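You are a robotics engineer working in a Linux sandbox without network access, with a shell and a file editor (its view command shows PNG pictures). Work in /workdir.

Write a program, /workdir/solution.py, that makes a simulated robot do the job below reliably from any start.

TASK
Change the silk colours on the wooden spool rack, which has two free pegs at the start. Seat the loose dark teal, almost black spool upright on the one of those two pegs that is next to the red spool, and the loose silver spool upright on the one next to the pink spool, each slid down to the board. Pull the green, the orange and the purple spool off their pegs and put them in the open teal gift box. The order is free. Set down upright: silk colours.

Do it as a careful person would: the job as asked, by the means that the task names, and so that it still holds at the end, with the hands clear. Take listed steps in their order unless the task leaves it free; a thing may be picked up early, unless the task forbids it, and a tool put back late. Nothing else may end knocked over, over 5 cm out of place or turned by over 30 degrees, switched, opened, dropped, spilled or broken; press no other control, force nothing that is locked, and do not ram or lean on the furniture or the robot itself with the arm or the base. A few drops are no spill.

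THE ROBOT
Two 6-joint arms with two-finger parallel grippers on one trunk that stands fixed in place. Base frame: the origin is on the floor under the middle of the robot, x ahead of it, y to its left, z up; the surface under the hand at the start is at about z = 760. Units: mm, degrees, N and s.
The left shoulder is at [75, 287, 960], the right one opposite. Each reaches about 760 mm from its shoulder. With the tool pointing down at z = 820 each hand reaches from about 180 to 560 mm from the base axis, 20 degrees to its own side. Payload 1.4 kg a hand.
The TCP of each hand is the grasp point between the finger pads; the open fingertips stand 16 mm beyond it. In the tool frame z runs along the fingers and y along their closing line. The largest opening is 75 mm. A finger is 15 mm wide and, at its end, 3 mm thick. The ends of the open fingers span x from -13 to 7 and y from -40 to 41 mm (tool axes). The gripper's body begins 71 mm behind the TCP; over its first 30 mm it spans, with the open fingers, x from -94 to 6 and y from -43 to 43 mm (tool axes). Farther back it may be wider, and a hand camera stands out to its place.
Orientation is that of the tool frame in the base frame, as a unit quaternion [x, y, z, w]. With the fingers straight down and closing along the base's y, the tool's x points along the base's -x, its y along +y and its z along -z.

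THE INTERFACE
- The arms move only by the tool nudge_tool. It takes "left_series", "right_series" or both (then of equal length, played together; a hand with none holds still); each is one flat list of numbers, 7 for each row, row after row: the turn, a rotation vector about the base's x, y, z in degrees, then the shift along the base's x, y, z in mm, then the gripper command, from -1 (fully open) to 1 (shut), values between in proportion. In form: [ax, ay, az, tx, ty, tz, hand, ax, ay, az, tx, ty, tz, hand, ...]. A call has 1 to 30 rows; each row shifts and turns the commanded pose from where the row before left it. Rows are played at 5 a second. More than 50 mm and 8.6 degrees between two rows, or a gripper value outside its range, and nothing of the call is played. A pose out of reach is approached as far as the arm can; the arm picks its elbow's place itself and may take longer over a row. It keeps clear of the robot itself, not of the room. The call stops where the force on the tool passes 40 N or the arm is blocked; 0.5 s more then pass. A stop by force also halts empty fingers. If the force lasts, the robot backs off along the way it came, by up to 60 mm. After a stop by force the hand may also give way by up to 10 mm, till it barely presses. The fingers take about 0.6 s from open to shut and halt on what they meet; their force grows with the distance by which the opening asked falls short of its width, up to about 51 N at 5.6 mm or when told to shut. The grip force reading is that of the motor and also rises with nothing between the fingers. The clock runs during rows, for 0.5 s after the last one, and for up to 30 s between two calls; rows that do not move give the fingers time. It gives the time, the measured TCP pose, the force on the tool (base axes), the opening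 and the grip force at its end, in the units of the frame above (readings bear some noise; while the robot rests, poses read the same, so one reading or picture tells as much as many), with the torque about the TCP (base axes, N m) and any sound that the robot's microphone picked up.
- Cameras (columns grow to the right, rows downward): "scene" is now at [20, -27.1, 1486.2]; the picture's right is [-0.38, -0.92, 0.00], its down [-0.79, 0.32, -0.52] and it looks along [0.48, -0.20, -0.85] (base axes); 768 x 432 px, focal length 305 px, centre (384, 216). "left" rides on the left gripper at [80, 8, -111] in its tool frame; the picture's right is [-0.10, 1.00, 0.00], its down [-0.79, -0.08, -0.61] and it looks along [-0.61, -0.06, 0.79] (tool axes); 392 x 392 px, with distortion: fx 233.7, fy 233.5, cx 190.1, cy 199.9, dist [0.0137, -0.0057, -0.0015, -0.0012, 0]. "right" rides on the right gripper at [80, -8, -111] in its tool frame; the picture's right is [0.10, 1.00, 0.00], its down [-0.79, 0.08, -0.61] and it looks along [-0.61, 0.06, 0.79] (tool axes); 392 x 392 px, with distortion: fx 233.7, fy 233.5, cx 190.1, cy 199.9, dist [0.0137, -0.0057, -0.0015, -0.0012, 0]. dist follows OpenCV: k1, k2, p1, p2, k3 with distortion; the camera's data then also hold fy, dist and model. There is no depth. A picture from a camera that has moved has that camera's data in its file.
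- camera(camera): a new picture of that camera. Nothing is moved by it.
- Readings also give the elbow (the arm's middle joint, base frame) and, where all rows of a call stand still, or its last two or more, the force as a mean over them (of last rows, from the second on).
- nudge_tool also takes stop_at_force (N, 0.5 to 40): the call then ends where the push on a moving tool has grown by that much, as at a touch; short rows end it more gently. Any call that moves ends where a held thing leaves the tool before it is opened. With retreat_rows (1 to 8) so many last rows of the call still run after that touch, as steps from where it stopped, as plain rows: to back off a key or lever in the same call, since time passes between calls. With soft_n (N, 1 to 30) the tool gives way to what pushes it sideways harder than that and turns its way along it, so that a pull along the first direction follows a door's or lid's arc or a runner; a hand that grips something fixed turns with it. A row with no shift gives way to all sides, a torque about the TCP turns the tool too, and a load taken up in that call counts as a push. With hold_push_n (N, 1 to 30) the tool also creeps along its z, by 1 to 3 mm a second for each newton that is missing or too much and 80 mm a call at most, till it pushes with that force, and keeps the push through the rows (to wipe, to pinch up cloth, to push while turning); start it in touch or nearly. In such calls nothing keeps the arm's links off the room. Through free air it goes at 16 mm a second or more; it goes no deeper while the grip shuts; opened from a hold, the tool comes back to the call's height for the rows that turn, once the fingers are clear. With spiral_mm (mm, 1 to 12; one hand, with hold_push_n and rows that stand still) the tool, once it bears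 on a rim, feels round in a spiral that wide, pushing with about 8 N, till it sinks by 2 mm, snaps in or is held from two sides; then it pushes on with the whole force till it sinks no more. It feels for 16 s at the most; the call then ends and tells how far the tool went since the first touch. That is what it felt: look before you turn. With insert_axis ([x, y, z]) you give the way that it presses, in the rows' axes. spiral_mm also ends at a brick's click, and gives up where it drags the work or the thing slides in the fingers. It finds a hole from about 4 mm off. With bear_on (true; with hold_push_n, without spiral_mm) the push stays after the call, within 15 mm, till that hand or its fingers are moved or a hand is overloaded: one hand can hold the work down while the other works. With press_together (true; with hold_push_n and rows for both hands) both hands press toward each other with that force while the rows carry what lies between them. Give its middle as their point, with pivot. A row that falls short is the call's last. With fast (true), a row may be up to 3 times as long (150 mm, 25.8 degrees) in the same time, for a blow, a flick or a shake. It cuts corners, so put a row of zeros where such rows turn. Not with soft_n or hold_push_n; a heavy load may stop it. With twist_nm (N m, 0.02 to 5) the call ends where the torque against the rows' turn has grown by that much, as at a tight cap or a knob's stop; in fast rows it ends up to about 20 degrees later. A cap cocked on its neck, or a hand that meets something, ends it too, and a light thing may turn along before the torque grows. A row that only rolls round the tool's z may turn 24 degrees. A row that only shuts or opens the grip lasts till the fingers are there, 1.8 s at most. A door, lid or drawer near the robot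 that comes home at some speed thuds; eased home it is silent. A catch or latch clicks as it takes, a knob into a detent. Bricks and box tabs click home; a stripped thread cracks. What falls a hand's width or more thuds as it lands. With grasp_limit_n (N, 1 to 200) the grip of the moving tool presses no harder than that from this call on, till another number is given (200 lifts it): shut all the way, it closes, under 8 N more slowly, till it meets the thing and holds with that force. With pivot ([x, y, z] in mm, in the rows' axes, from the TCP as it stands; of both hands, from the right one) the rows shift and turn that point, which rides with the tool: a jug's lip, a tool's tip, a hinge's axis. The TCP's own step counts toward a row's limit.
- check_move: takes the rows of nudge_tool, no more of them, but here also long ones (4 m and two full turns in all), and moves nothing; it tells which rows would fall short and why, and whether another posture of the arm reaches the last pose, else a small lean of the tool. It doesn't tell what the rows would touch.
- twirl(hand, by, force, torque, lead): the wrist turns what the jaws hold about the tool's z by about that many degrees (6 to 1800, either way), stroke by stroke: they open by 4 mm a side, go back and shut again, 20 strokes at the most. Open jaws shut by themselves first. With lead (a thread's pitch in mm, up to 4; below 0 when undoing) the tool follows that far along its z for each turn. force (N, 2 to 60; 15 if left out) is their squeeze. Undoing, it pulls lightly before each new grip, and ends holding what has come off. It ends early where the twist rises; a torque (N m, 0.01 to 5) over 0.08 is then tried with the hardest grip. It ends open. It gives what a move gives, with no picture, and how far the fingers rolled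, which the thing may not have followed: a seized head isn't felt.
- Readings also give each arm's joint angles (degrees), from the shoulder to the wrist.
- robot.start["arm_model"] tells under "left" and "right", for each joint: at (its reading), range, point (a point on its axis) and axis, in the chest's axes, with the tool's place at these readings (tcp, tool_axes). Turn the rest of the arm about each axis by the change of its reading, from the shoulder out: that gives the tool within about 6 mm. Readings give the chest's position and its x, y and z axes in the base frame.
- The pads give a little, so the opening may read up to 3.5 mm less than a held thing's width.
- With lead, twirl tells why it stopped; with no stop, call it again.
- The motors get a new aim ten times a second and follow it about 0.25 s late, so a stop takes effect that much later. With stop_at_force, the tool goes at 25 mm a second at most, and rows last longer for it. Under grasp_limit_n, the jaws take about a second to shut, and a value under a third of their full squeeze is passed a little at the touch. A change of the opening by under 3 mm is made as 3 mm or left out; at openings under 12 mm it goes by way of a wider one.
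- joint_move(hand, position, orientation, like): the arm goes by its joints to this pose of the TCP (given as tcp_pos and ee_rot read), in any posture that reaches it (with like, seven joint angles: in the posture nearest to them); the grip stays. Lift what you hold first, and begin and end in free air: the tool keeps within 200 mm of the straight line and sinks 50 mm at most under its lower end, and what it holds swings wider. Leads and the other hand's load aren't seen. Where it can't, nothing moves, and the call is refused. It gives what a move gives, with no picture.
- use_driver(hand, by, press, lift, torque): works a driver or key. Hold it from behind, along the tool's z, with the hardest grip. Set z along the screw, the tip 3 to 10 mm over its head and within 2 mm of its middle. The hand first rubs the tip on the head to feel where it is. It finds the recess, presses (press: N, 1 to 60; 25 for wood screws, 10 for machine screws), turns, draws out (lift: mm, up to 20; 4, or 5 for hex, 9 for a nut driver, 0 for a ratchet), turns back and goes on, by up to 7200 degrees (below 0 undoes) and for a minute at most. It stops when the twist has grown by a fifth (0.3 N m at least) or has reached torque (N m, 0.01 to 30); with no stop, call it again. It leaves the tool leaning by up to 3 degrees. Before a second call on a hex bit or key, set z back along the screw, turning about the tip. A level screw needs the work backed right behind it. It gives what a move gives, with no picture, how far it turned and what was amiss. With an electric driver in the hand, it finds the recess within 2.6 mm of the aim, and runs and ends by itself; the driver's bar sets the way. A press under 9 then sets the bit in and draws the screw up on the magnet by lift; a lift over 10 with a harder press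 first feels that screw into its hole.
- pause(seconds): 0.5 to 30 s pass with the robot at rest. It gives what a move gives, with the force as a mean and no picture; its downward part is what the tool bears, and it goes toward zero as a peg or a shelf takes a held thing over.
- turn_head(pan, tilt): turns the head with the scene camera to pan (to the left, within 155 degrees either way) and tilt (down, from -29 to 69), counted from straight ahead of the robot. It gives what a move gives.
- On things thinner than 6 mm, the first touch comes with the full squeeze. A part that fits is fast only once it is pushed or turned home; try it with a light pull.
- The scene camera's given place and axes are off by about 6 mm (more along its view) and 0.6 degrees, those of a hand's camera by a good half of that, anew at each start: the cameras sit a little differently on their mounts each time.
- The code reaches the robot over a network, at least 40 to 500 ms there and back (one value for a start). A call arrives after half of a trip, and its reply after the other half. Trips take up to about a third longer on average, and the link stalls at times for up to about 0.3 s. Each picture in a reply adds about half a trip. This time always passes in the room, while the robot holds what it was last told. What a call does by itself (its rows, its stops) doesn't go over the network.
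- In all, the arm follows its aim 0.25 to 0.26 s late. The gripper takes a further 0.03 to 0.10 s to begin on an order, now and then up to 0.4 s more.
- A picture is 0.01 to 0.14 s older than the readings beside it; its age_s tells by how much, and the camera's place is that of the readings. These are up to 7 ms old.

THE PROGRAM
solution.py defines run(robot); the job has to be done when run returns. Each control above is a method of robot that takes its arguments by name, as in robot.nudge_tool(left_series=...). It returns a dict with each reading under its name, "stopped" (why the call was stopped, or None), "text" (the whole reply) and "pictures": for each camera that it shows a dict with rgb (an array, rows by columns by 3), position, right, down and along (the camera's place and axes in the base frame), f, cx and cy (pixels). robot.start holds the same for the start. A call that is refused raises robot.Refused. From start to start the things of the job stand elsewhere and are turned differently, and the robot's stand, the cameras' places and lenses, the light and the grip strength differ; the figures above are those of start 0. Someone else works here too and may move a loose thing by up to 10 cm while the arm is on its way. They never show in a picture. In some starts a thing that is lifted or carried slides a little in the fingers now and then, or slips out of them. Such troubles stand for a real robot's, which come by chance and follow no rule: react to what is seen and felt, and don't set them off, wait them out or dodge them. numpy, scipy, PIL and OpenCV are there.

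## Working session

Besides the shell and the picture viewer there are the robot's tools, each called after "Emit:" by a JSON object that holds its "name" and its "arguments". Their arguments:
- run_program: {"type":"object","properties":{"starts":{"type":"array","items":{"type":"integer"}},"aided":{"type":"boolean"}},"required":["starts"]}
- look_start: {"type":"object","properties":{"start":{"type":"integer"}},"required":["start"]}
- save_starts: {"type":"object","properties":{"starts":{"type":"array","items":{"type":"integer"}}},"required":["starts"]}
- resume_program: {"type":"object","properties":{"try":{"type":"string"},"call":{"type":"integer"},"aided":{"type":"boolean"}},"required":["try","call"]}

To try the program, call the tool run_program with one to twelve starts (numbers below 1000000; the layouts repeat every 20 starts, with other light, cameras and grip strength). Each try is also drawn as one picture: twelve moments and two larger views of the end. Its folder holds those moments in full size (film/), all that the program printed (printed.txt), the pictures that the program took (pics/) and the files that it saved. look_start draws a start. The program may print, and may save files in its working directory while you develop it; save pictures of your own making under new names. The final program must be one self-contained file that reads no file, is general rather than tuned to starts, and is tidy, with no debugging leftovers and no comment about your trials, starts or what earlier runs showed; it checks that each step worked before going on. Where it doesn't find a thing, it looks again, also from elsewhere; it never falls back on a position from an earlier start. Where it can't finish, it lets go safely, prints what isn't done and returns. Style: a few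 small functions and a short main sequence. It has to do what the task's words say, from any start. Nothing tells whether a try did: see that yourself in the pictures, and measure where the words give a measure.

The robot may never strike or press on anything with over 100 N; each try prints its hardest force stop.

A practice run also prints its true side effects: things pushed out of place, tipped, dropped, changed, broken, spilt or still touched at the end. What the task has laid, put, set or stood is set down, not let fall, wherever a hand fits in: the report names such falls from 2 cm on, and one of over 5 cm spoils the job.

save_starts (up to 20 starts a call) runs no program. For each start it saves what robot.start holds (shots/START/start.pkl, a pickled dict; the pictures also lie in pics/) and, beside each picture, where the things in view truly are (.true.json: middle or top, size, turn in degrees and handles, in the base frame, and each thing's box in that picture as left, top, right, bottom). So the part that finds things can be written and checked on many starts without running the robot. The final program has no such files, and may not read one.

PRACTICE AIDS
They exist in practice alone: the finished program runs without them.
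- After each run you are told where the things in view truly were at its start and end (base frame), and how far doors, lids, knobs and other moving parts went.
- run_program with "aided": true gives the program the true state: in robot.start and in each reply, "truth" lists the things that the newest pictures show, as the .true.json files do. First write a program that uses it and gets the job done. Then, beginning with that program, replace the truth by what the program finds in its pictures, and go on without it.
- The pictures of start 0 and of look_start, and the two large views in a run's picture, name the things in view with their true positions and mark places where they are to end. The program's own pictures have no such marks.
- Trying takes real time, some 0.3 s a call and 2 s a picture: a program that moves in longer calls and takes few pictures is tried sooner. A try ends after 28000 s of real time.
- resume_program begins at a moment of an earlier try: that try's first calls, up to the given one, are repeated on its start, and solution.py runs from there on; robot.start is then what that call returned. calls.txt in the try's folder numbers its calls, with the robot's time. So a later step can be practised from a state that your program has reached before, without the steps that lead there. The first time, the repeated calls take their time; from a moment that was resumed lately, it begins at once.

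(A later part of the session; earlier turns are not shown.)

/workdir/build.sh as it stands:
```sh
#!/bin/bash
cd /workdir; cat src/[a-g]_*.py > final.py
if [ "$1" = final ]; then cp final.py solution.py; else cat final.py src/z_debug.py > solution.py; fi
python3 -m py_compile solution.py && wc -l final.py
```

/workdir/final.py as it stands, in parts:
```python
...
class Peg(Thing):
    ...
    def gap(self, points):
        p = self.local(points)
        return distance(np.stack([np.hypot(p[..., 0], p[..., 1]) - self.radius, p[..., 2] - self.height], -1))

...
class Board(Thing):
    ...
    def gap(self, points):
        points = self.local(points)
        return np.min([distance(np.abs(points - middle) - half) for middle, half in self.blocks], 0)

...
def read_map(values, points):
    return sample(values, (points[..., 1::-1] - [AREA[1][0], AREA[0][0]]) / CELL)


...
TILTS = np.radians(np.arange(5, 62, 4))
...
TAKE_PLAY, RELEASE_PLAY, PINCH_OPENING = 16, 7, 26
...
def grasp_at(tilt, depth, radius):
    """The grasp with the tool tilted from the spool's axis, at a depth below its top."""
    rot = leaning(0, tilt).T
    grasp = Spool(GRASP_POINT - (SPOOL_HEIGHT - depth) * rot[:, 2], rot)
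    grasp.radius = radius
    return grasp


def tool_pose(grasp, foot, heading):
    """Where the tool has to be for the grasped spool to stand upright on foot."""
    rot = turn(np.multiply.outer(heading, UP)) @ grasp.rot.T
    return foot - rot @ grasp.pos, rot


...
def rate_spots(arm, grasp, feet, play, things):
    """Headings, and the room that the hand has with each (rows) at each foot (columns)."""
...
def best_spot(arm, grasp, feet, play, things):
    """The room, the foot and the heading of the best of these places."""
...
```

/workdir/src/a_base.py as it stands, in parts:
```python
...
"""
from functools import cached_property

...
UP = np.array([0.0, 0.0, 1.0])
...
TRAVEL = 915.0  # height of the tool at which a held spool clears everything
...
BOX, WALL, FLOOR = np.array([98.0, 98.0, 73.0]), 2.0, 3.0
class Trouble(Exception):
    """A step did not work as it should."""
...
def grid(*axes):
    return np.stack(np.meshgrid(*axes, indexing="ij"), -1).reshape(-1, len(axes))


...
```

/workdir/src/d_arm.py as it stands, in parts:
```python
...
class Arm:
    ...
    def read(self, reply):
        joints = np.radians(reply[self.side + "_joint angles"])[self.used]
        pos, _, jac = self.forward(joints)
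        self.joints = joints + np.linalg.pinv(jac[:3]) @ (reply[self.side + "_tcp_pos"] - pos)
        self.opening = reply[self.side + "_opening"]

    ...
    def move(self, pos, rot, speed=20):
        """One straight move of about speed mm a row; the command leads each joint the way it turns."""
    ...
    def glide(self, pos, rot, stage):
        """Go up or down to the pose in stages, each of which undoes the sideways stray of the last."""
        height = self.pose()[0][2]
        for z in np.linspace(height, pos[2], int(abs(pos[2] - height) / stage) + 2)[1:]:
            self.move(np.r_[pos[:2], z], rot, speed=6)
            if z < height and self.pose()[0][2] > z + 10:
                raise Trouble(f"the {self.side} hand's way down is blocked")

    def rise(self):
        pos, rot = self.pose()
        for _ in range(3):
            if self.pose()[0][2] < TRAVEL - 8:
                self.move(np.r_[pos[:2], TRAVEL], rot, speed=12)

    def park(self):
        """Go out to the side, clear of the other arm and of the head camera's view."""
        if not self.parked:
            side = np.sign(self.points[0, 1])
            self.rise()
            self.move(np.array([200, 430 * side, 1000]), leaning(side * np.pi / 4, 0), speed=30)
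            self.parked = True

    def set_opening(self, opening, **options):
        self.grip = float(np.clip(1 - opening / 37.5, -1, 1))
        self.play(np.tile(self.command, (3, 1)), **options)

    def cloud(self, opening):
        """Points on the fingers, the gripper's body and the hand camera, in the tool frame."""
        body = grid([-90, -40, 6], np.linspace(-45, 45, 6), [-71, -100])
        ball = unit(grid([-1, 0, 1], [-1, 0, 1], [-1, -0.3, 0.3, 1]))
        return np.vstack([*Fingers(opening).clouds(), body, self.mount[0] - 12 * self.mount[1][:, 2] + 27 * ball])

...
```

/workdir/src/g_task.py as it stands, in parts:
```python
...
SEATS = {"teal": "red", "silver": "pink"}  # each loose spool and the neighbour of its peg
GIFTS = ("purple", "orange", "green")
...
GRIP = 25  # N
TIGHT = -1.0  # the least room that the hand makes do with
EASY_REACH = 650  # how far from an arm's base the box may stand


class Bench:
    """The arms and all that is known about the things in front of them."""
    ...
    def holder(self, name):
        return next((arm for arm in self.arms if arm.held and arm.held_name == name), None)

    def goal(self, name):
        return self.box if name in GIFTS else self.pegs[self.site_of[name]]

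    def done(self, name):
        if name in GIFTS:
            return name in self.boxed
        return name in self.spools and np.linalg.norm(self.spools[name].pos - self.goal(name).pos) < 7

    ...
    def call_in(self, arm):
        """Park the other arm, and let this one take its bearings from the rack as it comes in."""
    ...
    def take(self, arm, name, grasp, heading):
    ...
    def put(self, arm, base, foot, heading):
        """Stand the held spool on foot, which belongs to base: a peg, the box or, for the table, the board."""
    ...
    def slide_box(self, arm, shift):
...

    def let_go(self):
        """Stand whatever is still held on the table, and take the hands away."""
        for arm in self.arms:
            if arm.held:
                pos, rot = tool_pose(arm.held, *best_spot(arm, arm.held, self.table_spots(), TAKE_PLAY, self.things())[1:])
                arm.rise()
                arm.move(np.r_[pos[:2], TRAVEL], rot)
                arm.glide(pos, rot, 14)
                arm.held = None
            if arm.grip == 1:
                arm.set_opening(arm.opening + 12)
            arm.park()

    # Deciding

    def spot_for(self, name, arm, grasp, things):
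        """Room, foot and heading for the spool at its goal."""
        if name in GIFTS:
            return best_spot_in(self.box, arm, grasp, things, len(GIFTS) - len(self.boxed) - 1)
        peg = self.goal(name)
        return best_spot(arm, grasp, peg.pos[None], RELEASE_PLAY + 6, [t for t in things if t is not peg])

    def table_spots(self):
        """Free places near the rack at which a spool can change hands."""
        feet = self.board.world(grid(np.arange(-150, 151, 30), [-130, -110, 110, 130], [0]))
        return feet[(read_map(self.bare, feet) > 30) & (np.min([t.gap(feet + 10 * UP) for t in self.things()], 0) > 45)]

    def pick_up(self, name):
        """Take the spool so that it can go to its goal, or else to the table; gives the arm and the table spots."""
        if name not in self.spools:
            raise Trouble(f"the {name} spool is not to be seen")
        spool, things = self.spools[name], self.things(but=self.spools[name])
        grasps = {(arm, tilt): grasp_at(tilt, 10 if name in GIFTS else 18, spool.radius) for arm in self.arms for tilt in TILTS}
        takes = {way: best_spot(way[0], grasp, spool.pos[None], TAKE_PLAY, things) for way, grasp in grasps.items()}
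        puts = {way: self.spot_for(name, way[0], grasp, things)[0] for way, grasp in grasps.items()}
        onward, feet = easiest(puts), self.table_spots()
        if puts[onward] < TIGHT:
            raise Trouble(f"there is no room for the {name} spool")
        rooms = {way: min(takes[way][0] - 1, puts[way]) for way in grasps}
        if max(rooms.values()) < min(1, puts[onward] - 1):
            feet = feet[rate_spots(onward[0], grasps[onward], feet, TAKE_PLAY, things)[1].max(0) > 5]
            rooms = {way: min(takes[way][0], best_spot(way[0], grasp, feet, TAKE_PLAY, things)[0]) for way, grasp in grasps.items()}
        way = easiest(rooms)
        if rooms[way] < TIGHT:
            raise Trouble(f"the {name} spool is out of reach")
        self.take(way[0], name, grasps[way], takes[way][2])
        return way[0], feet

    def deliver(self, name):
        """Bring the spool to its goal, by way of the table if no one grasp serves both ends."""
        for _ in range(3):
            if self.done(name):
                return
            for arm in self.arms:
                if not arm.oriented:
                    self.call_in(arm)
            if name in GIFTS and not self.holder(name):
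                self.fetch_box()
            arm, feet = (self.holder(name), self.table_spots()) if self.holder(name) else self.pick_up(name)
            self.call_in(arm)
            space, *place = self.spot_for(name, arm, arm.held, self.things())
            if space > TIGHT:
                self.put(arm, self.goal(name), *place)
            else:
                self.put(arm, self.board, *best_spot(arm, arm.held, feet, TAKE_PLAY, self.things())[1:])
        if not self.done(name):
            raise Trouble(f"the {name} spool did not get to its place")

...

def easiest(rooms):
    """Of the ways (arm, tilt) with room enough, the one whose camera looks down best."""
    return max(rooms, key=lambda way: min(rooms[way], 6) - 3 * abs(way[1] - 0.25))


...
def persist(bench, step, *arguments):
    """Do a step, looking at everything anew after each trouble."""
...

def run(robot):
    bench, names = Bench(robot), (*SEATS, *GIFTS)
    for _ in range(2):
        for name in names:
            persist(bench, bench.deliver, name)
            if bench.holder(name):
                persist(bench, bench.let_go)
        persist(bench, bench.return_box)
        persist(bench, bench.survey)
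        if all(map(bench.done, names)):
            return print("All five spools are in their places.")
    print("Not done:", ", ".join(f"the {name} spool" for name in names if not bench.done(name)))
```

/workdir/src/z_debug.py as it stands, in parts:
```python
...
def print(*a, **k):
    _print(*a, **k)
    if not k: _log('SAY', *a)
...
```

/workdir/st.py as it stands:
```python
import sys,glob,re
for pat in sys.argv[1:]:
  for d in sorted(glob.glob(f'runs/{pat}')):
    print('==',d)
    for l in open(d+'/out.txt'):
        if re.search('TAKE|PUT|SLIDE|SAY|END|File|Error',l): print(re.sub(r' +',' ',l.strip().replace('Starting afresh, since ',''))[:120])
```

```bash
cd /workdir && python3 - <<'E'
p='src/g_task.py'; s=open(p).read()
s=s.replace('''TIGHT = -1.0  # the least room that the hand makes do with
EASY_REACH = 650  # how far from an arm's base the box may stand
''','''TIGHT = -2.0  # the least room that the hand makes do with
EASY_REACH, FAR_REACH = 610, 635  # distances of the box from an arm's base
''')
a=s.index('    def let_go(self):'); b=s.index('    # Deciding')
s=s[:a]+'''    def let_go(self, arm):
        """Stand whatever is still held on the table, if need be by touch, and take the hand away."""
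        if arm.held:
            with suppress(Trouble):
                self.call_in(arm)
            pos, rot = tool_pose(arm.held, *best_spot(arm, arm.held, self.table_spots(), TAKE_PLAY, self.things())[1:])
            arm.rise()
            arm.move(np.r_[pos[:2], TRAVEL], rot)
            with suppress(Trouble):
                arm.glide(pos - 3 * UP, rot, 14)
            arm.held = None
        if arm.grip == 1:
            arm.set_opening(arm.opening + 12)
        arm.park()

'''+s[b:]
a=s.index('    def pick_up(self, name):'); b=s.index('def easiest(')
s=s[:a]+'''    def pick_up(self, name):
        """Take the spool so that it can go to its goal, or else give the table spots at which to grasp it anew."""
        if name not in self.spools:
            raise Trouble(f"the {name} spool is not to be seen")
        spool, things = self.spools[name], self.things(but=self.spools[name])
        grasps = {(arm, tilt): grasp_at(tilt, 10 if name in GIFTS else 18, spool.radius) for arm in self.arms for tilt in TILTS}
        takes = {way: best_spot(way[0], grasp, spool.pos[None], TAKE_PLAY, things) for way, grasp in grasps.items()}
        puts = {way: self.spot_for(name, way[0], grasp, things)[0] for way, grasp in grasps.items()}
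        onward, relay = easiest(puts), None
        if puts[onward] < TIGHT:
            raise Trouble(f"there is no room for the {name} spool")
        rooms = {way: min(takes[way][0] - 1, puts[way]) for way in grasps}
        if max(rooms.values()) < min(1, puts[onward] - 1):
            relay = self.table_spots()
            relay = relay[rate_spots(onward[0], grasps[onward], relay, TAKE_PLAY, things)[1].max(0) > 5]
            rooms = {way: min(takes[way][0], best_spot(way[0], grasp, relay, TAKE_PLAY, things)[0]) for way, grasp in grasps.items()}
        way = easiest(rooms)
        if rooms[way] < TIGHT:
            raise Trouble(f"the {name} spool is out of reach")
        self.take(way[0], name, grasps[way], takes[way][2])
        return relay

    def deliver(self, name):
        """Bring the spool to its goal, by way of the table if no one grasp serves both ends."""
        for _ in range(3):
            if self.done(name):
                return
            for arm in self.arms:
                if not arm.oriented:
                    self.call_in(arm)
            if name in GIFTS and not self.holder(name):
                self.fetch_box()
            relay = None if self.holder(name) else self.pick_up(name)
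            arm = self.holder(name)
            self.call_in(arm)
            space, *place = self.spot_for(name, arm, arm.held, self.things())
            if relay is None and space > TIGHT:
                self.put(arm, self.goal(name), *place)
            else:
                feet = self.table_spots() if relay is None else relay
                self.put(arm, self.board, *best_spot(arm, arm.held, feet, TAKE_PLAY, self.things())[1:])
        if not self.done(name):
            raise Trouble(f"the {name} spool did not get to its place")

    def fetch_box(self):
        """Slide a far box over the bare table, by as little as will do, to where an arm can stand spools in it."""
        arm = min(self.arms, key=lambda a: a.distance(self.box.pos))
        if arm.distance(self.box.pos) < FAR_REACH:
            return
        shifts = grid(*[np.arange(-180, 181, 8)] * 2, [0])
        shifts = shifts[arm.distance(self.box.pos + shifts) < arm.distance(self.box.pos) - 15]
        costs = np.linalg.norm(shifts, axis=1) + 4 * np.maximum(arm.distance(self.box.pos + shifts), EASY_REACH)
        others = [t for t in self.things() if np.linalg.norm(t.pos - self.box.pos) > BOX[0] / 2]
        gaps = [min(t.gap(self.box.cloud()).min() - 1, 12) for t in others]
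        for shift in shifts[costs.argsort()]:
            swept = np.vstack([self.box.cloud() + share * shift for share in (0.2, 0.4, 0.7, 1)])
            if read_map(self.bare, swept).min() > 0 and all(t.gap(swept).min() > gap for t, gap in zip(others, gaps)):
                return self.slide_box(arm, shift)

    def return_box(self):
        """Slide the box back to about where it stood."""
        distance = np.linalg.norm(self.drawn)
        if distance > 32:
            arm = min(self.arms, key=lambda a: a.distance(self.box.pos))
            self.call_in(arm)
            self.slide_box(arm, (20 / distance - 1) * self.drawn)


'''+s[b:]
a=s.index('def run(robot):')
s=s[:a]+'''def run(robot):
    bench, names = Bench(robot), (*SEATS, *GIFTS)
    for _ in range(3):
        for name in names:
            persist(bench, bench.deliver, name)
            if arm := bench.holder(name):
                persist(bench, bench.let_go, arm)
        persist(bench, bench.survey)
        if all(map(bench.done, names)):
            break
    persist(bench, bench.return_box)
    for arm in bench.arms:
        persist(bench, bench.let_go, arm)
    undone = [f"the {name} spool" for name in names if not bench.done(name)]
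    print("Not done: " + ", ".join(undone) if undone else "All five spools are in their places.")
'''
open(p,'w').write(s)
p='src/a_base.py'; s=open(p).read()
s=s.replace('from functools','from contextlib import suppress\nfrom functools')
open(p,'w').write(s)
E
./build.sh; export OMP_NUM_THREADS=1; (python3 mock.py 12 10 19 3 > /tmp/m1 2>&1 &  python3 mock.py 7 2 9 4 17 > /tmp/m2 2>&1; wait); cat /tmp/m1 /tmp/m2 | cut -c1-330
```

```text
1025 final.py
12 te:R41(9)>Peg(4.6) si:R21(10)>Peg(6.4) SL[-108   84]r5.1t69 pu:R33(6)>Boa[ -30 -130] pu:L49(10)>Box(2.8) or:R49(9)>Boa[ -90 -130] or:L41(10)>Box(3.0) gr:R61(4)>Boa[ -90 -130] gr:L45(10)>Box(3.0) SL[ 92 -72]r5.6t65 | OK;  94
10 te:R41(9)>Peg(7.4) si:R17(9)>Peg(6.5) SL[-92  20]r5.4t61 pu:R25(6)>Boa[ -30 -130] pu:L45(10)>Box(1.2) or:R33(6)>Boa[ -90 -130] or:L45(10)>Box(1.4) gr:R49(8)>Boa[-120 -130] gr:L49(10)>Box(1.0) SL[ 72 -16]r5.6t57 | OK;  116
19 te:R25(10)>Peg(5.8) si:R17(9)>Peg(7.1) SL[-76  28]r6.2t61 pu:L49(6)>Box(3.7) or:L49(5)>Box(3.1) gr:L49(3)>Box(4.2) SL[ 57 -21]r7.0t57 | OK;  43
3 te:L37(10)>Peg(6.9) si:R21(8)>Peg(7.5) SL[-60  20]r5.3t53 pu:L49(7)>Box(2.1) or:L49(6)>Box(3.4) gr:L49(3)>Box(4.2) SL[ 41 -14]r5.5t49 | OK;  59
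7 te:R33(7)>Peg(9.5) si:R17(8)>Peg(6.4) SL[-44  12]r6.9t53 pu:R29(9)>Boa[ -60 -130] pu:L45(10)>Box(2.8) or:R37(9)>Boa[ -90 -130] or:L41(10)>Box(2.0) gr:R49(8)>Boa[-150 -110] gr:L45(10)>Box(2.6) SL[25 -7]r7.6t49 | OK;  106
2 te:R25(8)>Peg(10.0) si:R13(8)>Peg(7.4) SL[-36  20]r6.7t49 pu:L45(3)>Box(2.2) or:L45(3)>Box(3.2) gr:L49(6)>Box(1.9) SL[ 19 -10]r5.6t41 | OK;  47
9 te:R41(7)>Peg(9.2) si:R21(9)>Peg(6.5) pu:R37(9)>Boa[ -60 -130] pu:L53(10)>Box(1.7) or:R49(9)>Boa[-120 -130] or:L45(10)>Box(1.7) gr:R61(5)>Boa[ -90 -130] gr:L45(10)>Box(1.8) | OK;  96
4 te:L41(10)>Peg(7.4) si:R21(10)>Peg(7.7) pu:L49(6)>Box(2.4) or:L49(4)>Box(1.9) gr:L57(9)>Boa[-150 -130] gr:L37(10)>Box(3.7) | OK;  65
17 te:L37(10)>Peg(7.0) si:R17(9)>Peg(7.2) pu:L49(7)>Box(3.1) or:L49(7)>Box(2.4) gr:L49(5)>Box(4.0) | OK;  55
```

Emit:
{"name": "run_program", "arguments": {"starts": [52,50,59,43,47,42,49,44,57,40], "aided": true}}

```text
start 52: the program ran to its end; ended at 1129 s after 607 calls; force stops 0; side effects: none; picture: runs/011_start52/film.png
truly, at the start (base frame, mm): spare silk spool middle [532.0, 64.0, 788.0], turned 7.0 degrees; second front peg top [600.0, -49.0, 774.0], turned -135.0 degrees; spare silk spool middle [419.0, -112.0, 788.0], turned 149.0 degrees; fourth front peg top [532.0, -117.0, 774.0], turned -135.0 degrees; silk thread spool middle [611.0, -127.0, 802.0], turned -119.0 degrees; gift box middle [742.0, 27.0, 796.0], turned -40.0 degrees; silk thread spool middle [679.0, -59.0, 802.0], turned 147.0 degrees; silk thread spool middle [641.0, -93.0, 802.0], turned -166.0 degrees; silk thread spool middle [464.0, -183.0, 802.0], turned 100.0 degrees; silk thread spool middle [498.0, -153.0, 802.0], turned 53.0 degrees; silk thread spool middle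 [508.0, -228.0, 802.0], turned 22.0 degrees; silk thread spool middle [541.0, -196.0, 802.0], turned -25.0 degrees; silk thread spool middle [568.0, -83.0, 802.0], turned -41.0 degrees; silk thread spool middle [576.0, -159.0, 802.0], turned -72.0 degrees; glue cap middle [543.0, -262.0, 779.0], turned 49.0 degrees; spool rack middle [571.0, -122.0, 791.0], turned -135.0 degrees
truly, at the end (base frame, mm): spare silk spool middle [602.0, -50.0, 802.0], turned -9.0 degrees; second front peg top [600.0, -49.0, 774.0], turned -135.0 degrees; spare silk spool middle [531.0, -118.0, 802.0], turned 143.0 degrees; fourth front peg top [532.0, -117.0, 774.0], turned -135.0 degrees; silk thread spool middle [768.0, 43.0, 791.0], turned -76.0 degrees; gift box middle [731.0, 39.0, 796.0], turned -40.0 degrees; silk thread spool middle [732.0, 44.0, 791.0], turned 88.0 degrees; silk thread spool middle [736.0, 9.0, 791.0], turned -144.0 degrees; oval stone middle [327.0, -529.0, 765.0], turned -128.0 degrees; oval stone middle [348.0, -530.0, 765.0], turned -56.0 degrees; round stone middle [378.0, -509.0, 765.0], turned -59.0 degrees; oval stone middle [353.0, -547.0, 765.0], turned -125.0 degrees; stone tray middle [361.0, -537.0, 767.0], turned -135.0 degrees; steel dish middle [463.0, -619.0, 776.0], turned -135.0 degrees; silk thread spool middle [464.0, -183.0, 802.0], turned 100.0 degrees; silk thread spool middle [508.0, -228.0, 802.0], turned 22.0 degrees
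truly, parts that move: glue gun trigger turns from 0 (shut) to 22 (open) degrees: -0 at the start, -0 to -0 on the way, -0 at the end
Starting afresh, since the box is not where it should be
Starting afresh, since the box is not where it should be
All five spools are in their places.

start 50: the program ran to its end; ended at 931 s after 574 calls; force stops 0; side effects: none; picture: runs/011_start50/film.png
truly, at the start (base frame, mm): spare silk spool middle [552.0, 38.0, 788.0], turned 14.0 degrees; second front peg top [564.0, -84.0, 774.0], turned -135.0 degrees; spare silk spool middle [412.0, -106.0, 788.0], turned 64.0 degrees; fourth front peg top [497.0, -152.0, 774.0], turned -135.0 degrees; silk thread spool middle [575.0, -162.0, 802.0], turned -119.0 degrees; gift box middle [716.0, 52.0, 796.0], turned 134.0 degrees; silk thread spool middle [644.0, -94.0, 802.0], turned 147.0 degrees; silk thread spool middle [606.0, -129.0, 802.0], turned -166.0 degrees; silk thread spool middle [428.0, -218.0, 802.0], turned 100.0 degrees; silk thread spool middle [462.0, -189.0, 802.0], turned 53.0 degrees; silk thread spool middle [473.0, -264.0, 802.0], turned 22.0 degrees; silk thread spool middle [505.0, -231.0, 802.0], turned -25.0 degrees; silk thread spool middle [533.0, -118.0, 802.0], turned -41.0 degrees; silk thread spool middle [541.0, -194.0, 802.0], turned -72.0 degrees; spool rack middle [535.0, -157.0, 791.0], turned -135.0 degrees; silk thread spool middle [600.0, -52.0, 802.0], turned -135.0 degrees
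truly, at the end (base frame, mm): spare silk spool middle [565.0, -84.0, 802.0], turned 10.0 degrees; second front peg top [564.0, -84.0, 774.0], turned -135.0 degrees; spare silk spool middle [496.0, -153.0, 802.0], turned 63.0 degrees; fourth front peg top [497.0, -152.0, 774.0], turned -135.0 degrees; silk thread spool middle [740.0, 54.0, 791.0], turned -75.0 degrees; gift box middle [705.0, 62.0, 796.0], turned 135.0 degrees; silk thread spool middle [699.0, 68.0, 791.0], turned -178.0 degrees; silk thread spool middle [709.0, 37.0, 791.0], turned -164.0 degrees; oval stone middle [312.0, -565.0, 765.0], turned -56.0 degrees; round stone middle [348.0, -531.0, 765.0], turned -10.0 degrees; round stone middle [342.0, -545.0, 765.0], turned -59.0 degrees; round stone middle [335.0, -559.0, 765.0], turned 12.0 degrees; stone tray middle [325.0, -573.0, 767.0], turned -135.0 degrees; oval stone middle [318.0, -582.0, 765.0], turned -125.0 degrees; round stone middle [331.0, -583.0, 765.0], turned 25.0 degrees; silk thread spool middle [428.0, -218.0, 802.0], turned 100.0 degrees
All five spools are in their places.

start 59: the program ran to its end; ended at 799 s after 485 calls; force stops 0; side effects: gift box was pushed out of place; picture: runs/011_start59/film.png
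truly, at the start (base frame, mm): spare silk spool middle [465.0, -23.0, 788.0], turned 91.0 degrees; second front peg top [529.0, -49.0, 774.0], turned -135.0 degrees; spare silk spool middle [365.0, -28.0, 788.0], turned 149.0 degrees; fourth front peg top [461.0, -117.0, 774.0], turned -135.0 degrees; silk thread spool middle [540.0, -127.0, 802.0], turned -119.0 degrees; gift box middle [718.0, 91.0, 796.0], turned -110.0 degrees; silk thread spool middle [609.0, -59.0, 802.0], turned 147.0 degrees; silk thread spool middle [571.0, -93.0, 802.0], turned -166.0 degrees; silk thread spool middle [393.0, -183.0, 802.0], turned 100.0 degrees; silk thread spool middle [427.0, -153.0, 802.0], turned 53.0 degrees; silk thread spool middle [437.0, -228.0, 802.0], turned 22.0 degrees; silk thread spool middle [470.0, -196.0, 802.0], turned -25.0 degrees; silk thread spool middle [506.0, -159.0, 802.0], turned -72.0 degrees; silk thread spool middle [498.0, -83.0, 802.0], turned -41.0 degrees; glue cap middle [473.0, -262.0, 779.0], turned 49.0 degrees; spool rack middle [500.0, -122.0, 791.0], turned -135.0 degrees
truly, at the end (base frame, mm): spare silk spool middle [529.0, -49.0, 802.0], turned 85.0 degrees; second front peg top [529.0, -49.0, 774.0], turned -135.0 degrees; spare silk spool middle [457.0, -119.0, 802.0], turned 119.0 degrees; fourth front peg top [461.0, -117.0, 774.0], turned -135.0 degrees; silk thread spool middle [659.0, 132.0, 791.0], turned -67.0 degrees; gift box middle [631.0, 121.0, 796.0], turned -109.0 degrees; silk thread spool middle [629.0, 118.0, 791.0], turned 162.0 degrees; silk thread spool middle [645.0, 93.0, 791.0], turned -171.0 degrees; oval stone middle [257.0, -529.0, 765.0], turned -128.0 degrees; oval stone middle [277.0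, -530.0, 765.0], turned -56.0 degrees; round stone middle [312.0, -496.0, 765.0], turned -10.0 degrees; round stone middle [307.0, -509.0, 765.0], turned -59.0 degrees; round stone middle [300.0, -524.0, 765.0], turned 12.0 degrees; oval stone middle [282.0, -547.0, 765.0], turned -125.0 degrees; stone tray middle [290.0, -537.0, 767.0], turned -135.0 degrees; round stone middle [296.0, -548.0, 765.0], turned 25.0 degrees
Starting afresh, since the box is not where it should be
Looking again, since the board is not to be seen
Looking again, since the board is not to be seen
Looking again, since the board is not to be seen
Starting afresh, since the box cannot be held
Looking again, since the board is not to be seen
Starting afresh, since the box cannot be held
Starting afresh, since the box cannot be held
Starting afresh, since the box cannot be held
All five spools are in their places.

start 43: the program ran to its end; ended at 650 s after 416 calls; force stops 0; side effects: none; picture: runs/011_start43/film.png
truly, at the start (base frame, mm): spare silk spool middle [570.0, 117.0, 788.0], turned 120.0 degrees; second front peg top [564.0, -14.0, 774.0], turned -135.0 degrees; spare silk spool middle [453.0, -35.0, 788.0], turned -134.0 degrees; fourth front peg top [497.0, -81.0, 774.0], turned -135.0 degrees; silk thread spool middle [575.0, -92.0, 802.0], turned -119.0 degrees; gift box middle [707.0, 83.0, 796.0], turned -125.0 degrees; silk thread spool middle [644.0, -24.0, 802.0], turned 147.0 degrees; silk thread spool middle [606.0, -58.0, 802.0], turned -166.0 degrees; silk thread spool middle [428.0, -147.0, 802.0], turned 100.0 degrees; silk thread spool middle [462.0, -118.0, 802.0], turned 53.0 degrees; silk thread spool middle [472.0, -193.0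, 802.0], turned 22.0 degrees; silk thread spool middle [505.0, -161.0, 802.0], turned -25.0 degrees; silk thread spool middle [533.0, -48.0, 802.0], turned -41.0 degrees; silk thread spool middle [541.0, -124.0, 802.0], turned -72.0 degrees; spool rack middle [535.0, -86.0, 791.0], turned -135.0 degrees; silk thread spool middle [600.0, 19.0, 802.0], turned -135.0 degrees
truly, at the end (base frame, mm): spare silk spool middle [566.0, -14.0, 802.0], turned 95.0 degrees; second front peg top [564.0, -14.0, 774.0], turned -135.0 degrees; spare silk spool middle [496.0, -81.0, 802.0], turned -142.0 degrees; fourth front peg top [497.0, -81.0, 774.0], turned -135.0 degrees; silk thread spool middle [735.0, 100.0, 791.0], turned -95.0 degrees; gift box middle [701.0, 98.0, 796.0], turned -124.0 degrees; silk thread spool middle [714.0, 66.0, 791.0], turned 129.0 degrees; silk thread spool middle [694.0, 93.0, 791.0], turned -171.0 degrees; oval stone middle [292.0, -494.0, 765.0], turned -128.0 degrees; oval stone middle [312.0, -495.0, 765.0], turned -56.0 degrees; oval stone middle [318.0, -512.0, 765.0], turned -125.0 degrees; stone tray middle [325.0, -502.0, 767.0], turned -135.0 degrees; round stone middle [335.0, -489.0, 765.0], turned 12.0 degrees; round stone middle [331.0, -513.0, 765.0], turned 25.0 degrees; oval stone middle [356.0, -498.0, 765.0], turned -12.0 degrees; round stone middle [360.0, -513.0, 765.0], turned -66.0 degrees
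Looking again, since the board is not to be seen
Starting afresh, since the left hand's way down is blocked
Looking again, since the board is not to be seen
Looking again, since the board is not to be seen
Looking again, since the board is not to be seen
Looking again, since the board is not to be seen
All five spools are in their places.

start 47: the program ran to its end; ended at 1003 s after 595 calls; force stops 0; side effects: none; picture: runs/011_start47/film.png
truly, at the start (base frame, mm): spare silk spool middle [497.0, 57.0, 788.0], turned -129.0 degrees; second front peg top [564.0, -84.0, 774.0], turned -135.0 degrees; spare silk spool middle [438.0, -110.0, 788.0], turned -18.0 degrees; fourth front peg top [497.0, -152.0, 774.0], turned -135.0 degrees; silk thread spool middle [575.0, -162.0, 802.0], turned -119.0 degrees; gift box middle [681.0, 93.0, 796.0], turned 162.0 degrees; silk thread spool middle [644.0, -94.0, 802.0], turned 147.0 degrees; silk thread spool middle [606.0, -129.0, 802.0], turned -166.0 degrees; silk thread spool middle [428.0, -218.0, 802.0], turned 100.0 degrees; silk thread spool middle [462.0, -189.0, 802.0], turned 53.0 degrees; silk thread spool middle [473.0, -264.0, 802.0], turned 22.0 degrees; silk thread spool middle [505.0, -231.0, 802.0], turned -25.0 degrees; silk thread spool middle [533.0, -118.0, 802.0], turned -41.0 degrees; silk thread spool middle [541.0, -194.0, 802.0], turned -72.0 degrees; spool rack middle [535.0, -157.0, 791.0], turned -135.0 degrees; silk thread spool middle [600.0, -52.0, 802.0], turned -135.0 degrees
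truly, at the end (base frame, mm): spare silk spool middle [565.0, -84.0, 802.0], turned -133.0 degrees; second front peg top [565.0, -84.0, 774.0], turned -135.0 degrees; spare silk spool middle [498.0, -151.0, 802.0], turned -25.0 degrees; fourth front peg top [497.0, -152.0, 774.0], turned -135.0 degrees; silk thread spool middle [699.0, 78.0, 791.0], turned -86.0 degrees; gift box middle [673.0, 104.0, 796.0], turned 159.0 degrees; silk thread spool middle [662.0, 101.0, 791.0], turned -175.0 degrees; silk thread spool middle [692.0, 120.0, 791.0], turned -92.0 degrees; oval stone middle [312.0, -565.0, 765.0], turned -56.0 degrees; round stone middle [348.0, -531.0, 765.0], turned -10.0 degrees; round stone middle [342.0, -545.0, 765.0], turned -59.0 degrees; round stone middle [335.0, -559.0, 765.0], turned 12.0 degrees; stone tray middle [325.0, -573.0, 767.0], turned -135.0 degrees; round stone middle [331.0, -583.0, 765.0], turned 25.0 degrees; oval stone middle [372.0, -556.0, 765.0], turned -102.0 degrees; silk thread spool middle [428.0, -218.0, 802.0], turned 100.0 degrees
All five spools are in their places.

start 42: the program ran to its end; ended at 774 s after 414 calls; force stops 0; side effects: none; picture: runs/011_start42/film.png
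truly, at the start (base frame, mm): spare silk spool middle [454.0, 44.0, 788.0], turned 43.0 degrees; second front peg top [494.0, -84.0, 774.0], turned -135.0 degrees; spare silk spool middle [371.0, -97.0, 788.0], turned -128.0 degrees; fourth front peg top [426.0, -152.0, 774.0], turned -135.0 degrees; silk thread spool middle [505.0, -162.0, 802.0], turned -119.0 degrees; gift box middle [682.0, 104.0, 796.0], turned -84.0 degrees; silk thread spool middle [573.0, -94.0, 802.0], turned 147.0 degrees; silk thread spool middle [535.0, -129.0, 802.0], turned -166.0 degrees; silk thread spool middle [358.0, -218.0, 802.0], turned 100.0 degrees; silk thread spool middle [392.0, -189.0, 802.0], turned 53.0 degrees; silk thread spool middle [402.0, -264.0, 802.0], turned 22.0 degrees; silk thread spool middle [435.0, -231.0, 802.0], turned -25.0 degrees; silk thread spool middle [462.0, -118.0, 802.0], turned -41.0 degrees; silk thread spool middle [470.0, -194.0, 802.0], turned -72.0 degrees; spool rack middle [465.0, -157.0, 791.0], turned -135.0 degrees; glue cap middle [437.0, -297.0, 779.0], turned 49.0 degrees
truly, at the end (base frame, mm): spare silk spool middle [494.0, -85.0, 802.0], turned 27.0 degrees; second front peg top [494.0, -84.0, 774.0], turned -135.0 degrees; spare silk spool middle [426.0, -152.0, 802.0], turned -138.0 degrees; fourth front peg top [426.0, -152.0, 774.0], turned -135.0 degrees; silk thread spool middle [684.0, 83.0, 791.0], turned -106.0 degrees; gift box middle [663.0, 102.0, 796.0], turned -86.0 degrees; silk thread spool middle [660.0, 103.0, 791.0], turned -174.0 degrees; silk thread spool middle [684.0, 123.0, 791.0], turned -107.0 degrees; round stone middle [277.0, -531.0, 765.0], turned -10.0 degrees; oval stone middle [221.0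, -564.0, 765.0], turned -128.0 degrees; round stone middle [272.0, -545.0, 765.0], turned -59.0 degrees; oval stone middle [241.0, -565.0, 765.0], turned -56.0 degrees; stone tray middle [255.0, -573.0, 767.0], turned -135.0 degrees; oval stone middle [247.0, -582.0, 765.0], turned -125.0 degrees; oval stone middle [301.0, -556.0, 765.0], turned -102.0 degrees; silk thread spool middle [358.0, -218.0, 802.0], turned 100.0 degrees
truly, parts that move: kitchen scale tare button slides from 0 (shut) to 2 (open) mm: -0 at the start, -0 to -0 on the way, -0 at the end
Starting afresh, since the left hand's way down is blocked
All five spools are in their places.

start 49: the program ran to its end; ended at 857 s after 503 calls; force stops 0; side effects: none; picture: runs/011_start49/film.png
truly, at the start (base frame, mm): spare silk spool middle [579.0, 18.0, 788.0], turned 140.0 degrees; second front peg top [600.0, -49.0, 774.0], turned -135.0 degrees; spare silk spool middle [458.0, -60.0, 788.0], turned 7.0 degrees; fourth front peg top [532.0, -117.0, 774.0], turned -135.0 degrees; silk thread spool middle [611.0, -127.0, 802.0], turned -119.0 degrees; gift box middle [655.0, 144.0, 796.0], turned -63.0 degrees; silk thread spool middle [679.0, -59.0, 802.0], turned 147.0 degrees; silk thread spool middle [641.0, -93.0, 802.0], turned -166.0 degrees; silk thread spool middle [464.0, -183.0, 802.0], turned 100.0 degrees; silk thread spool middle [498.0, -153.0, 802.0], turned 53.0 degrees; silk thread spool middle [508.0, -228.0, 802.0], turned 22.0 degrees; silk thread spool middle [541.0, -196.0, 802.0], turned -25.0 degrees; silk thread spool middle [568.0, -83.0, 802.0], turned -41.0 degrees; silk thread spool middle [576.0, -159.0, 802.0], turned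 -72.0 degrees; spool rack middle [571.0, -122.0, 791.0], turned -135.0 degrees; silk thread spool middle [635.0, -16.0, 802.0], turned -135.0 degrees
truly, at the end (base frame, mm): spare silk spool middle [601.0, -50.0, 802.0], turned 124.0 degrees; second front peg top [600.0, -49.0, 774.0], turned -135.0 degrees; spare silk spool middle [532.0, -117.0, 802.0], turned -2.0 degrees; fourth front peg top [532.0, -117.0, 774.0], turned -135.0 degrees; silk thread spool middle [647.0, 147.0, 791.0], turned -113.0 degrees; gift box middle [651.0, 140.0, 796.0], turned -61.0 degrees; silk thread spool middle [660.0, 109.0, 791.0], turned 165.0 degrees; silk thread spool middle [677.0, 143.0, 791.0], turned -96.0 degrees; oval stone middle [327.0, -529.0, 765.0], turned -128.0 degrees; oval stone middle [348.0, -530.0, 765.0], turned -56.0 degrees; oval stone middle [353.0, -547.0, 765.0], turned -125.0 degrees; round stone middle [371.0, -524.0, 765.0], turned 12.0 degrees; stone tray middle [361.0, -537.0, 767.0], turned -135.0 degrees; round stone middle [367.0, -548.0, 765.0], turned 25.0 degrees; oval stone middle [392.0, -533.0, 765.0], turned -12.0 degrees; steel dish middle [463.0, -619.0, 776.0], turned -135.0 degrees
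Looking again, since the box is not to be seen
All five spools are in their places.

start 44: the program ran to its end; ended at 512 s after 330 calls; force stops 0; side effects: none; picture: runs/011_start44/film.png
truly, at the start (base frame, mm): spare silk spool middle [545.0, 55.0, 788.0], turned 69.0 degrees; second front peg top [564.0, -13.0, 774.0], turned -135.0 degrees; spare silk spool middle [407.0, -37.0, 788.0], turned -125.0 degrees; fourth front peg top [497.0, -81.0, 774.0], turned -135.0 degrees; silk thread spool middle [575.0, -91.0, 802.0], turned -119.0 degrees; gift box middle [643.0, 132.0, 796.0], turned 10.0 degrees; silk thread spool middle [644.0, -24.0, 802.0], turned 147.0 degrees; silk thread spool middle [606.0, -58.0, 802.0], turned -166.0 degrees; silk thread spool middle [428.0, -147.0, 802.0], turned 100.0 degrees; silk thread spool middle [462.0, -118.0, 802.0], turned 53.0 degrees; silk thread spool middle [473.0, -193.0, 802.0], turned 22.0 degrees; silk thread spool middle [505.0, -161.0, 802.0], turned -25.0 degrees; silk thread spool middle [541.0, -124.0, 802.0], turned -72.0 degrees; glue cap middle [508.0, -226.0, 779.0], turned 49.0 degrees; silk thread spool middle [533.0, -48.0, 802.0], turned -41.0 degrees; spool rack middle [535.0, -86.0, 791.0], turned -135.0 degrees
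truly, at the end (base frame, mm): spare silk spool middle [563.0, -13.0, 802.0], turned 47.0 degrees; second front peg top [564.0, -13.0, 774.0], turned -135.0 degrees; spare silk spool middle [494.0, -82.0, 802.0], turned -135.0 degrees; fourth front peg top [497.0, -81.0, 774.0], turned -135.0 degrees; silk thread spool middle [672.0, 149.0, 791.0], turned -62.0 degrees; gift box middle [645.0, 128.0, 796.0], turned 13.0 degrees; silk thread spool middle [642.0, 128.0, 791.0], turned 169.0 degrees; silk thread spool middle [667.0, 110.0, 791.0], turned -146.0 degrees; oval stone middle [292.0, -494.0, 765.0], turned -128.0 degrees; oval stone middle [312.0, -495.0, 765.0], turned -56.0 degrees; oval stone middle [318.0, -512.0, 765.0], turned -125.0 degrees; stone tray middle [325.0, -502.0, 767.0], turned -135.0 degrees; round stone middle [348.0, -461.0, 765.0], turned -10.0 degrees; round stone middle [331.0, -513.0, 765.0], turned 25.0 degrees; steel dish middle [428.0, -583.0, 776.0], turned -135.0 degrees; glue gun trigger middle [186.0, -734.0, 776.0], turned to -0.0 degrees (shut 0.0, open 22.0)
truly, parts that move: glue gun trigger turns from 0 (shut) to 22 (open) degrees: -0 at the start, -0 to -0 on the way, -0 at the end
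Looking again, since the board is not to be seen
Looking again, since the board is not to be seen
All five spools are in their places.

start 57: the program ran to its end; ended at 429 s after 281 calls; force stops 0; side effects: none; picture: runs/011_start57/film.png
truly, at the start (base frame, mm): spare silk spool middle [518.0, 54.0, 788.0], turned 72.0 degrees; second front peg top [529.0, -49.0, 774.0], turned -135.0 degrees; spare silk spool middle [344.0, -33.0, 788.0], turned 17.0 degrees; fourth front peg top [461.0, -117.0, 774.0], turned -135.0 degrees; silk thread spool middle [540.0, -127.0, 802.0], turned -119.0 degrees; gift box middle [651.0, 152.0, 796.0], turned 149.0 degrees; silk thread spool middle [609.0, -59.0, 802.0], turned 147.0 degrees; silk thread spool middle [571.0, -93.0, 802.0], turned -166.0 degrees; silk thread spool middle [393.0, -183.0, 802.0], turned 100.0 degrees; silk thread spool middle [427.0, -153.0, 802.0], turned 53.0 degrees; silk thread spool middle [437.0, -228.0, 802.0], turned 22.0 degrees; silk thread spool middle [470.0, -196.0, 802.0], turned -25.0 degrees; silk thread spool middle [506.0, -159.0, 802.0], turned -72.0 degrees; silk thread spool middle [498.0, -83.0, 802.0], turned -41.0 degrees; glue cap middle [473.0, -262.0, 779.0], turned 49.0 degrees; spool rack middle [500.0, -122.0, 791.0], turned -135.0 degrees
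truly, at the end (base frame, mm): spare silk spool middle [529.0, -50.0, 802.0], turned 87.0 degrees; second front peg top [529.0, -49.0, 774.0], turned -135.0 degrees; spare silk spool middle [460.0, -118.0, 802.0], turned -1.0 degrees; fourth front peg top [461.0, -117.0, 774.0], turned -135.0 degrees; silk thread spool middle [686.0, 152.0, 791.0], turned -96.0 degrees; gift box middle [652.0, 152.0, 796.0], turned 149.0 degrees; silk thread spool middle [659.0, 161.0, 791.0], turned 155.0 degrees; silk thread spool middle [661.0, 123.0, 791.0], turned -179.0 degrees; oval stone middle [257.0, -529.0, 765.0], turned -128.0 degrees; oval stone middle [277.0, -530.0, 765.0], turned -56.0 degrees; round stone middle [312.0, -496.0, 765.0], turned -10.0 degrees; round stone middle [307.0, -509.0, 765.0], turned -59.0 degrees; round stone middle [300.0, -524.0, 765.0], turned 12.0 degrees; oval stone middle [282.0, -547.0, 765.0], turned -125.0 degrees; stone tray middle [290.0, -537.0, 767.0], turned -135.0 degrees; round stone middle [296.0, -548.0, 765.0], turned 25.0 degrees
truly, parts that move: kitchen scale tare button slides from 0 (shut) to 2 (open) mm: -0 at the start, -0 to -0 on the way, -0 at the end
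All five spools are in their places.

start 40: the program ran to its end; ended at 488 s after 311 calls; force stops 0; side effects: none; picture: runs/011_start40/film.png
truly, at the start (base frame, mm): spare silk spool middle [424.0, -12.0, 788.0], turned -22.0 degrees; second front peg top [494.0, -84.0, 774.0], turned -135.0 degrees; spare silk spool middle [330.0, -61.0, 788.0], turned 162.0 degrees; fourth front peg top [426.0, -152.0, 774.0], turned -135.0 degrees; silk thread spool middle [505.0, -162.0, 802.0], turned -119.0 degrees; gift box middle [623.0, 47.0, 796.0], turned -36.0 degrees; silk thread spool middle [573.0, -94.0, 802.0], turned 147.0 degrees; silk thread spool middle [535.0, -129.0, 802.0], turned -166.0 degrees; silk thread spool middle [358.0, -218.0, 802.0], turned 100.0 degrees; silk thread spool middle [392.0, -189.0, 802.0], turned 53.0 degrees; silk thread spool middle [402.0, -264.0, 802.0], turned 22.0 degrees; silk thread spool middle [435.0, -231.0, 802.0], turned -25.0 degrees; silk thread spool middle [462.0, -118.0, 802.0], turned -41.0 degrees; silk thread spool middle [470.0, -194.0, 802.0], turned -72.0 degrees; spool rack middle [465.0, -157.0, 791.0], turned -135.0 degrees; glue cap middle [437.0, -297.0, 779.0], turned 49.0 degrees
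truly, at the end (base frame, mm): spare silk spool middle [492.0, -85.0, 802.0], turned -34.0 degrees; second front peg top [494.0, -84.0, 774.0], turned -135.0 degrees; spare silk spool middle [424.0, -153.0, 802.0], turned 143.0 degrees; fourth front peg top [426.0, -152.0, 774.0], turned -135.0 degrees; silk thread spool middle [659.0, 50.0, 791.0], turned -102.0 degrees; gift box middle [625.0, 48.0, 796.0], turned -37.0 degrees; silk thread spool middle [626.0, 60.0, 791.0], turned 148.0 degrees; silk thread spool middle [631.0, 25.0, 791.0], turned -173.0 degrees; round stone middle [277.0, -531.0, 765.0], turned -10.0 degrees; oval stone middle [221.0, -564.0, 765.0], turned -128.0 degrees; oval stone middle [241.0, -565.0, 765.0], turned -56.0 degrees; round stone middle [264.0, -559.0, 765.0], turned 12.0 degrees; stone tray middle [255.0, -573.0, 767.0], turned -135.0 degrees; oval stone middle [301.0, -556.0, 765.0], turned -102.0 degrees; oval stone middle [247.0, -582.0, 765.0], turned -125.0 degrees; round stone middle [261.0, -583.0, 765.0], turned 25.0 degrees
All five spools are in their places.
```

```bash
cd /workdir && python3 st.py 011_start59 011_start52 011_start43 011_start42 011_start44 011_start49 | grep -B1 -E 'SAY|END' | grep -v '^--' | cut -c1-110; grep SURVEY runs/011_start59/out.txt | cut -c1-200
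```

```text
[190] PUT Box [647.4 96.3 763. ] [-30. 20. 3.] -41 t 306.5
[197] SAY the box is not where it should be
[415] PUT Box [626.7 121. 763. ] [5. 5. 3.] -17 t 666.7
[455] SAY Looking again, since the board is not to be seen
[457] SAY Looking again, since the board is not to be seen
[459] SAY Looking again, since the board is not to be seen
[462] SLIDE [166.4 -42.4 -0. ]
[462] SAY the box cannot be held
[465] SAY Looking again, since the board is not to be seen
[470] SLIDE [166.4 -42.4 -0. ]
[470] SAY the box cannot be held
[476] SLIDE [166.4 -42.4 -0. ]
[476] SAY the box cannot be held
[482] SLIDE [166.4 -42.4 -0. ]
[482] SAY the box cannot be held
[485] SAY All five spools are in their places.
[485] END clock 798.9 cpu 97.349822698
[135] SLIDE [-84 84 0]
[156] SAY the box is not where it should be
[161] SLIDE [-84 76 0]
[183] SAY the box is not where it should be
[569] SLIDE [ 69.5 -62.6 -0. ]
[607] SAY All five spools are in their places.
[607] END clock 1128.8 cpu 112.052645935
== runs/011_start43
[4] SAY Looking again, since the board is not to be seen
[319] PUT Box [671.3 126.2 763. ] [-30. 20. 3.] -49 t 494.4
[331] SAY the left hand's way down is blocked
[336] SAY Looking again, since the board is not to be seen
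[341] PUT Box [668.8 131.7 763. ] [-25. 20. 3.] -49 t 534.1
[378] SAY Looking again, since the board is not to be seen
[380] SAY Looking again, since the board is not to be seen
[382] SAY Looking again, since the board is not to be seen
[385] SLIDE [ 41. -59.9 -0. ]
[416] SAY All five spools are in their places.
[416] END clock 650.2 cpu 77.058490142
[316] PUT Box [639.9 101.8 763. ] [5. 5. 3.] 5 t 587.3
[331] SAY the left hand's way down is blocked
[377] SLIDE [39.7 -2.6 -0. ]
[414] SAY All five spools are in their places.
[414] END clock 773.3 cpu 72.040695446
[295] PUT Box [649.6 129.5 763. ] [-0. 5. 3.] -4 t 464.7
[326] SAY Looking again, since the board is not to be seen
[328] SAY Looking again, since the board is not to be seen
[330] SAY All five spools are in their places.
[330] END clock 512.3 cpu 72.292408764
[461] PUT Box [656.2 122.1 763. ] [-30. 10. 3.] -50 t 797.5
[501] SAY Looking again, since the box is not to be seen
[503] SAY All five spools are in their places.
[503] END clock 857.0 cpu 115.725576747
[4] SURVEY board [ 500.4 -115.8  760. ] box [718.1  99.  760. ] {'purple': [539.0, -121.0], 'orange': [571.0, -88.0], 'green': [609.0, -53.0], 'teal': [462.0, -18.0], 'silver': [361.0, -23.0]} 12 {'re
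[201] SURVEY board [ 500.4 -115.8  760. ] box [718.9  99.9 760. ] {'orange': [571.0, -87.0], 'green': [609.0, -53.0], 'silver': [457.0, -113.0], 'teal': [529.0, -42.0]} 11 {'red': 11, 'pink': 7, 'purp
[459] SURVEY board [ 500.4 -115.8  760. ] box [631.9 124.8 760. ] {'silver': [457.0, -114.0], 'teal': [530.0, -43.0], 'purple': [661.0, 136.0], 'orange': [647.0, 97.0], 'green': [629.0, 122.0]} 12 {'r
[467] SURVEY board [ 500.4 -115.8  760. ] box [631.4 128.9 760. ] {'silver': [456.0, -112.0], 'teal': [529.0, -42.0], 'purple': [660.0, 140.0], 'orange': [646.0, 101.0], 'green': [629.0, 126.0]} 12 {'
[473] SURVEY board [ 500.4 -115.8  760. ] box [631.  131.2 760. ] {'silver': [456.0, -112.0], 'teal': [529.0, -41.0], 'purple': [660.0, 142.0], 'orange': [646.0, 103.0], 'green': [628.0, 129.0]} 12 {'
[479] SURVEY board [ 500.4 -115.8  760. ] box [630.9 131.1 760. ] {'silver': [456.0, -112.0], 'teal': [529.0, -41.0], 'purple': [660.0, 142.0], 'orange': [646.0, 103.0], 'green': [628.0, 128.0]} 12 {'
[485] SURVEY board [ 500.4 -115.8  760. ] box [630.9 131.2 760. ] {'silver': [456.0, -112.0], 'teal': [529.0, -41.0], 'purple': [660.0, 142.0], 'orange': [646.0, 103.0], 'green': [628.0, 129.0]} 12 {'
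```

```bash
cd /workdir && cat t24.py t26.py; ls runs/011_start59/*.pkl runs/011_start43/*.pkl runs/011_start44/*.pkl runs/011_start49/*.pkl | tr '\n' ' '
```

```text
# survey on the recorded head pictures
exec(open('dev.py').read())
import sys,re
for pat in sys.argv[1:]:
  for d in sorted(glob.glob(f'runs/{pat}')):
    s=int(d.split('start')[1]); st=kin.load(s%20); b=Bench(Rb(st)); th=kin.truth(s%20)
    for f in sorted(glob.glob(d+'/scene*.pkl'),key=lambda f:int(re.findall(r'scene(\d*)',f)[0] or 0)):
        p=pickle.load(open(f,'rb')); v=View(p).place(*camera_pose(p),np.zeros((6,6))); t=time.time()
        try: b.survey_rack(v); b.survey_table(v)
        except Trouble as e: print(f,'TROUBLE',e); continue
        r=[t for t in th if t['name']=='spool rack'][0]; off=b.board.pos[:2]-r['centre'][:2]; x=[t for t in th if t['name']=='gift box'][0]
        where=lambda n:'-' if n not in b.spools else 'R' if b.board.gap(b.spools[n].pos)<1 else str(b.board.local(b.spools[n].pos)[:2].round().astype(int))
        print(f[5:],'off',off.round(),'box',(b.box.pos[:2]-off-x['centre'][:2]).round(),' '.join(where(n) for n in(*SEATS,*GIFTS)),len(b.spools),'spots',len(b.table_spots()),round(time.time()-t,1))
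src=open('dev.py').read(); exec(src)
code=open('src/e_survey.py').read().replace("    if fits[block] < 0.56:","    REC.append([(b.pos, blocks[b], fits[b]) for b in blocks])\n    if 0:")
code=code.replace("    return max(scores, key=scores.get) if max(scores.values()) > 0.6 else None","    SP.append((name,[(s.pos, v, unlike(thread_colour(view, s), COLOURS[name])) for s, v in scores.items()]))\n    return max(scores, key=scores.get) if max(scores.values()) > 0.6 else None")
exec(code); import sys,re
P=[(int(f.split('start')[1].split('/')[0]),f) for f in sorted(glob.glob('runs/00[7-9]*/scene*.pkl'))]
for s,f in P[int(sys.argv[1])::2]:
    REC=[];SP=[]; st=kin.load(s%20); th=kin.truth(s%20); p=pickle.load(open(f,'rb')) if f else st['pictures']['scene']; v=View(p).place(*camera_pose(p),np.zeros((6,6))); b=Bench(Rb(st)); t0=time.time()
    try: b.site_of=dict(x=0); b.survey_rack(v); b.survey_table(v)
    except Trouble as e: pass
    o=[]
    for rec,n in zip(REC,('spool rack','gift box')):
        c=[t for t in th if t['name']==n][0]['centre']; T=[r for r in rec if np.linalg.norm(r[0][:2]-c[:2])<30]; F=[r for r in rec if np.linalg.norm(r[0][:2]-c[:2])>=30]
        g=lambda L:'%.2fx%.2f'%max(L,key=lambda r:r[1]*r[2]**2)[1:] if L else '-'
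        o.append(g(T)+'/'+g(F))
    for n,rec in SP:
        c=[t['centre'] for t in th if t['name']=='spare silk spool' and t['size'][0]==dict(teal=25,silver=26).get(n)]
        T=[r for r in rec if c and np.linalg.norm(r[0][:2]-c[0][:2])<22]; F=[r for r in rec if not any(r is x for x in T)]
        g=lambda L:'%.2f,%.2f'%max(L,key=lambda r:r[1])[1:] if L else '-'
        o.append(n[0]+(g(T)+'/' if c else '')+g(F))
    print(s,(f or '').split('scene')[-1][:-4],' '.join(o),round(time.time()-t0),flush=True)
runs/011_start43/log.pkl runs/011_start43/scene336.pkl runs/011_start43/scene338.pkl runs/011_start43/scene378.pkl runs/011_start43/scene380.pkl runs/011_start43/scene382.pkl runs/011_start43/scene4.pkl runs/011_start43/scene6.pkl runs/011_start44/log.pkl runs/011_start44/scene326.pkl runs/011_start44/scene328.pkl runs/011_start44/scene330.pkl runs/011_start44/scene4.pkl runs/011_start49/log.pkl runs/011_start49/scene4.pkl runs/011_start49/scene501.pkl runs/011_start49/scene503.pkl runs/011_start59/log.pkl runs/011_start59/scene201.pkl runs/011_start59/scene4.pkl runs/011_start59/scene455.pkl runs/011_start59/scene457.pkl runs/011_start59/scene459.pkl runs/011_start59/scene465.pkl runs/011_start59/scene467.pkl runs/011_start59/scene473.pkl runs/011_start59/scene479.pkl runs/011_start59/scene485.pkl 
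```

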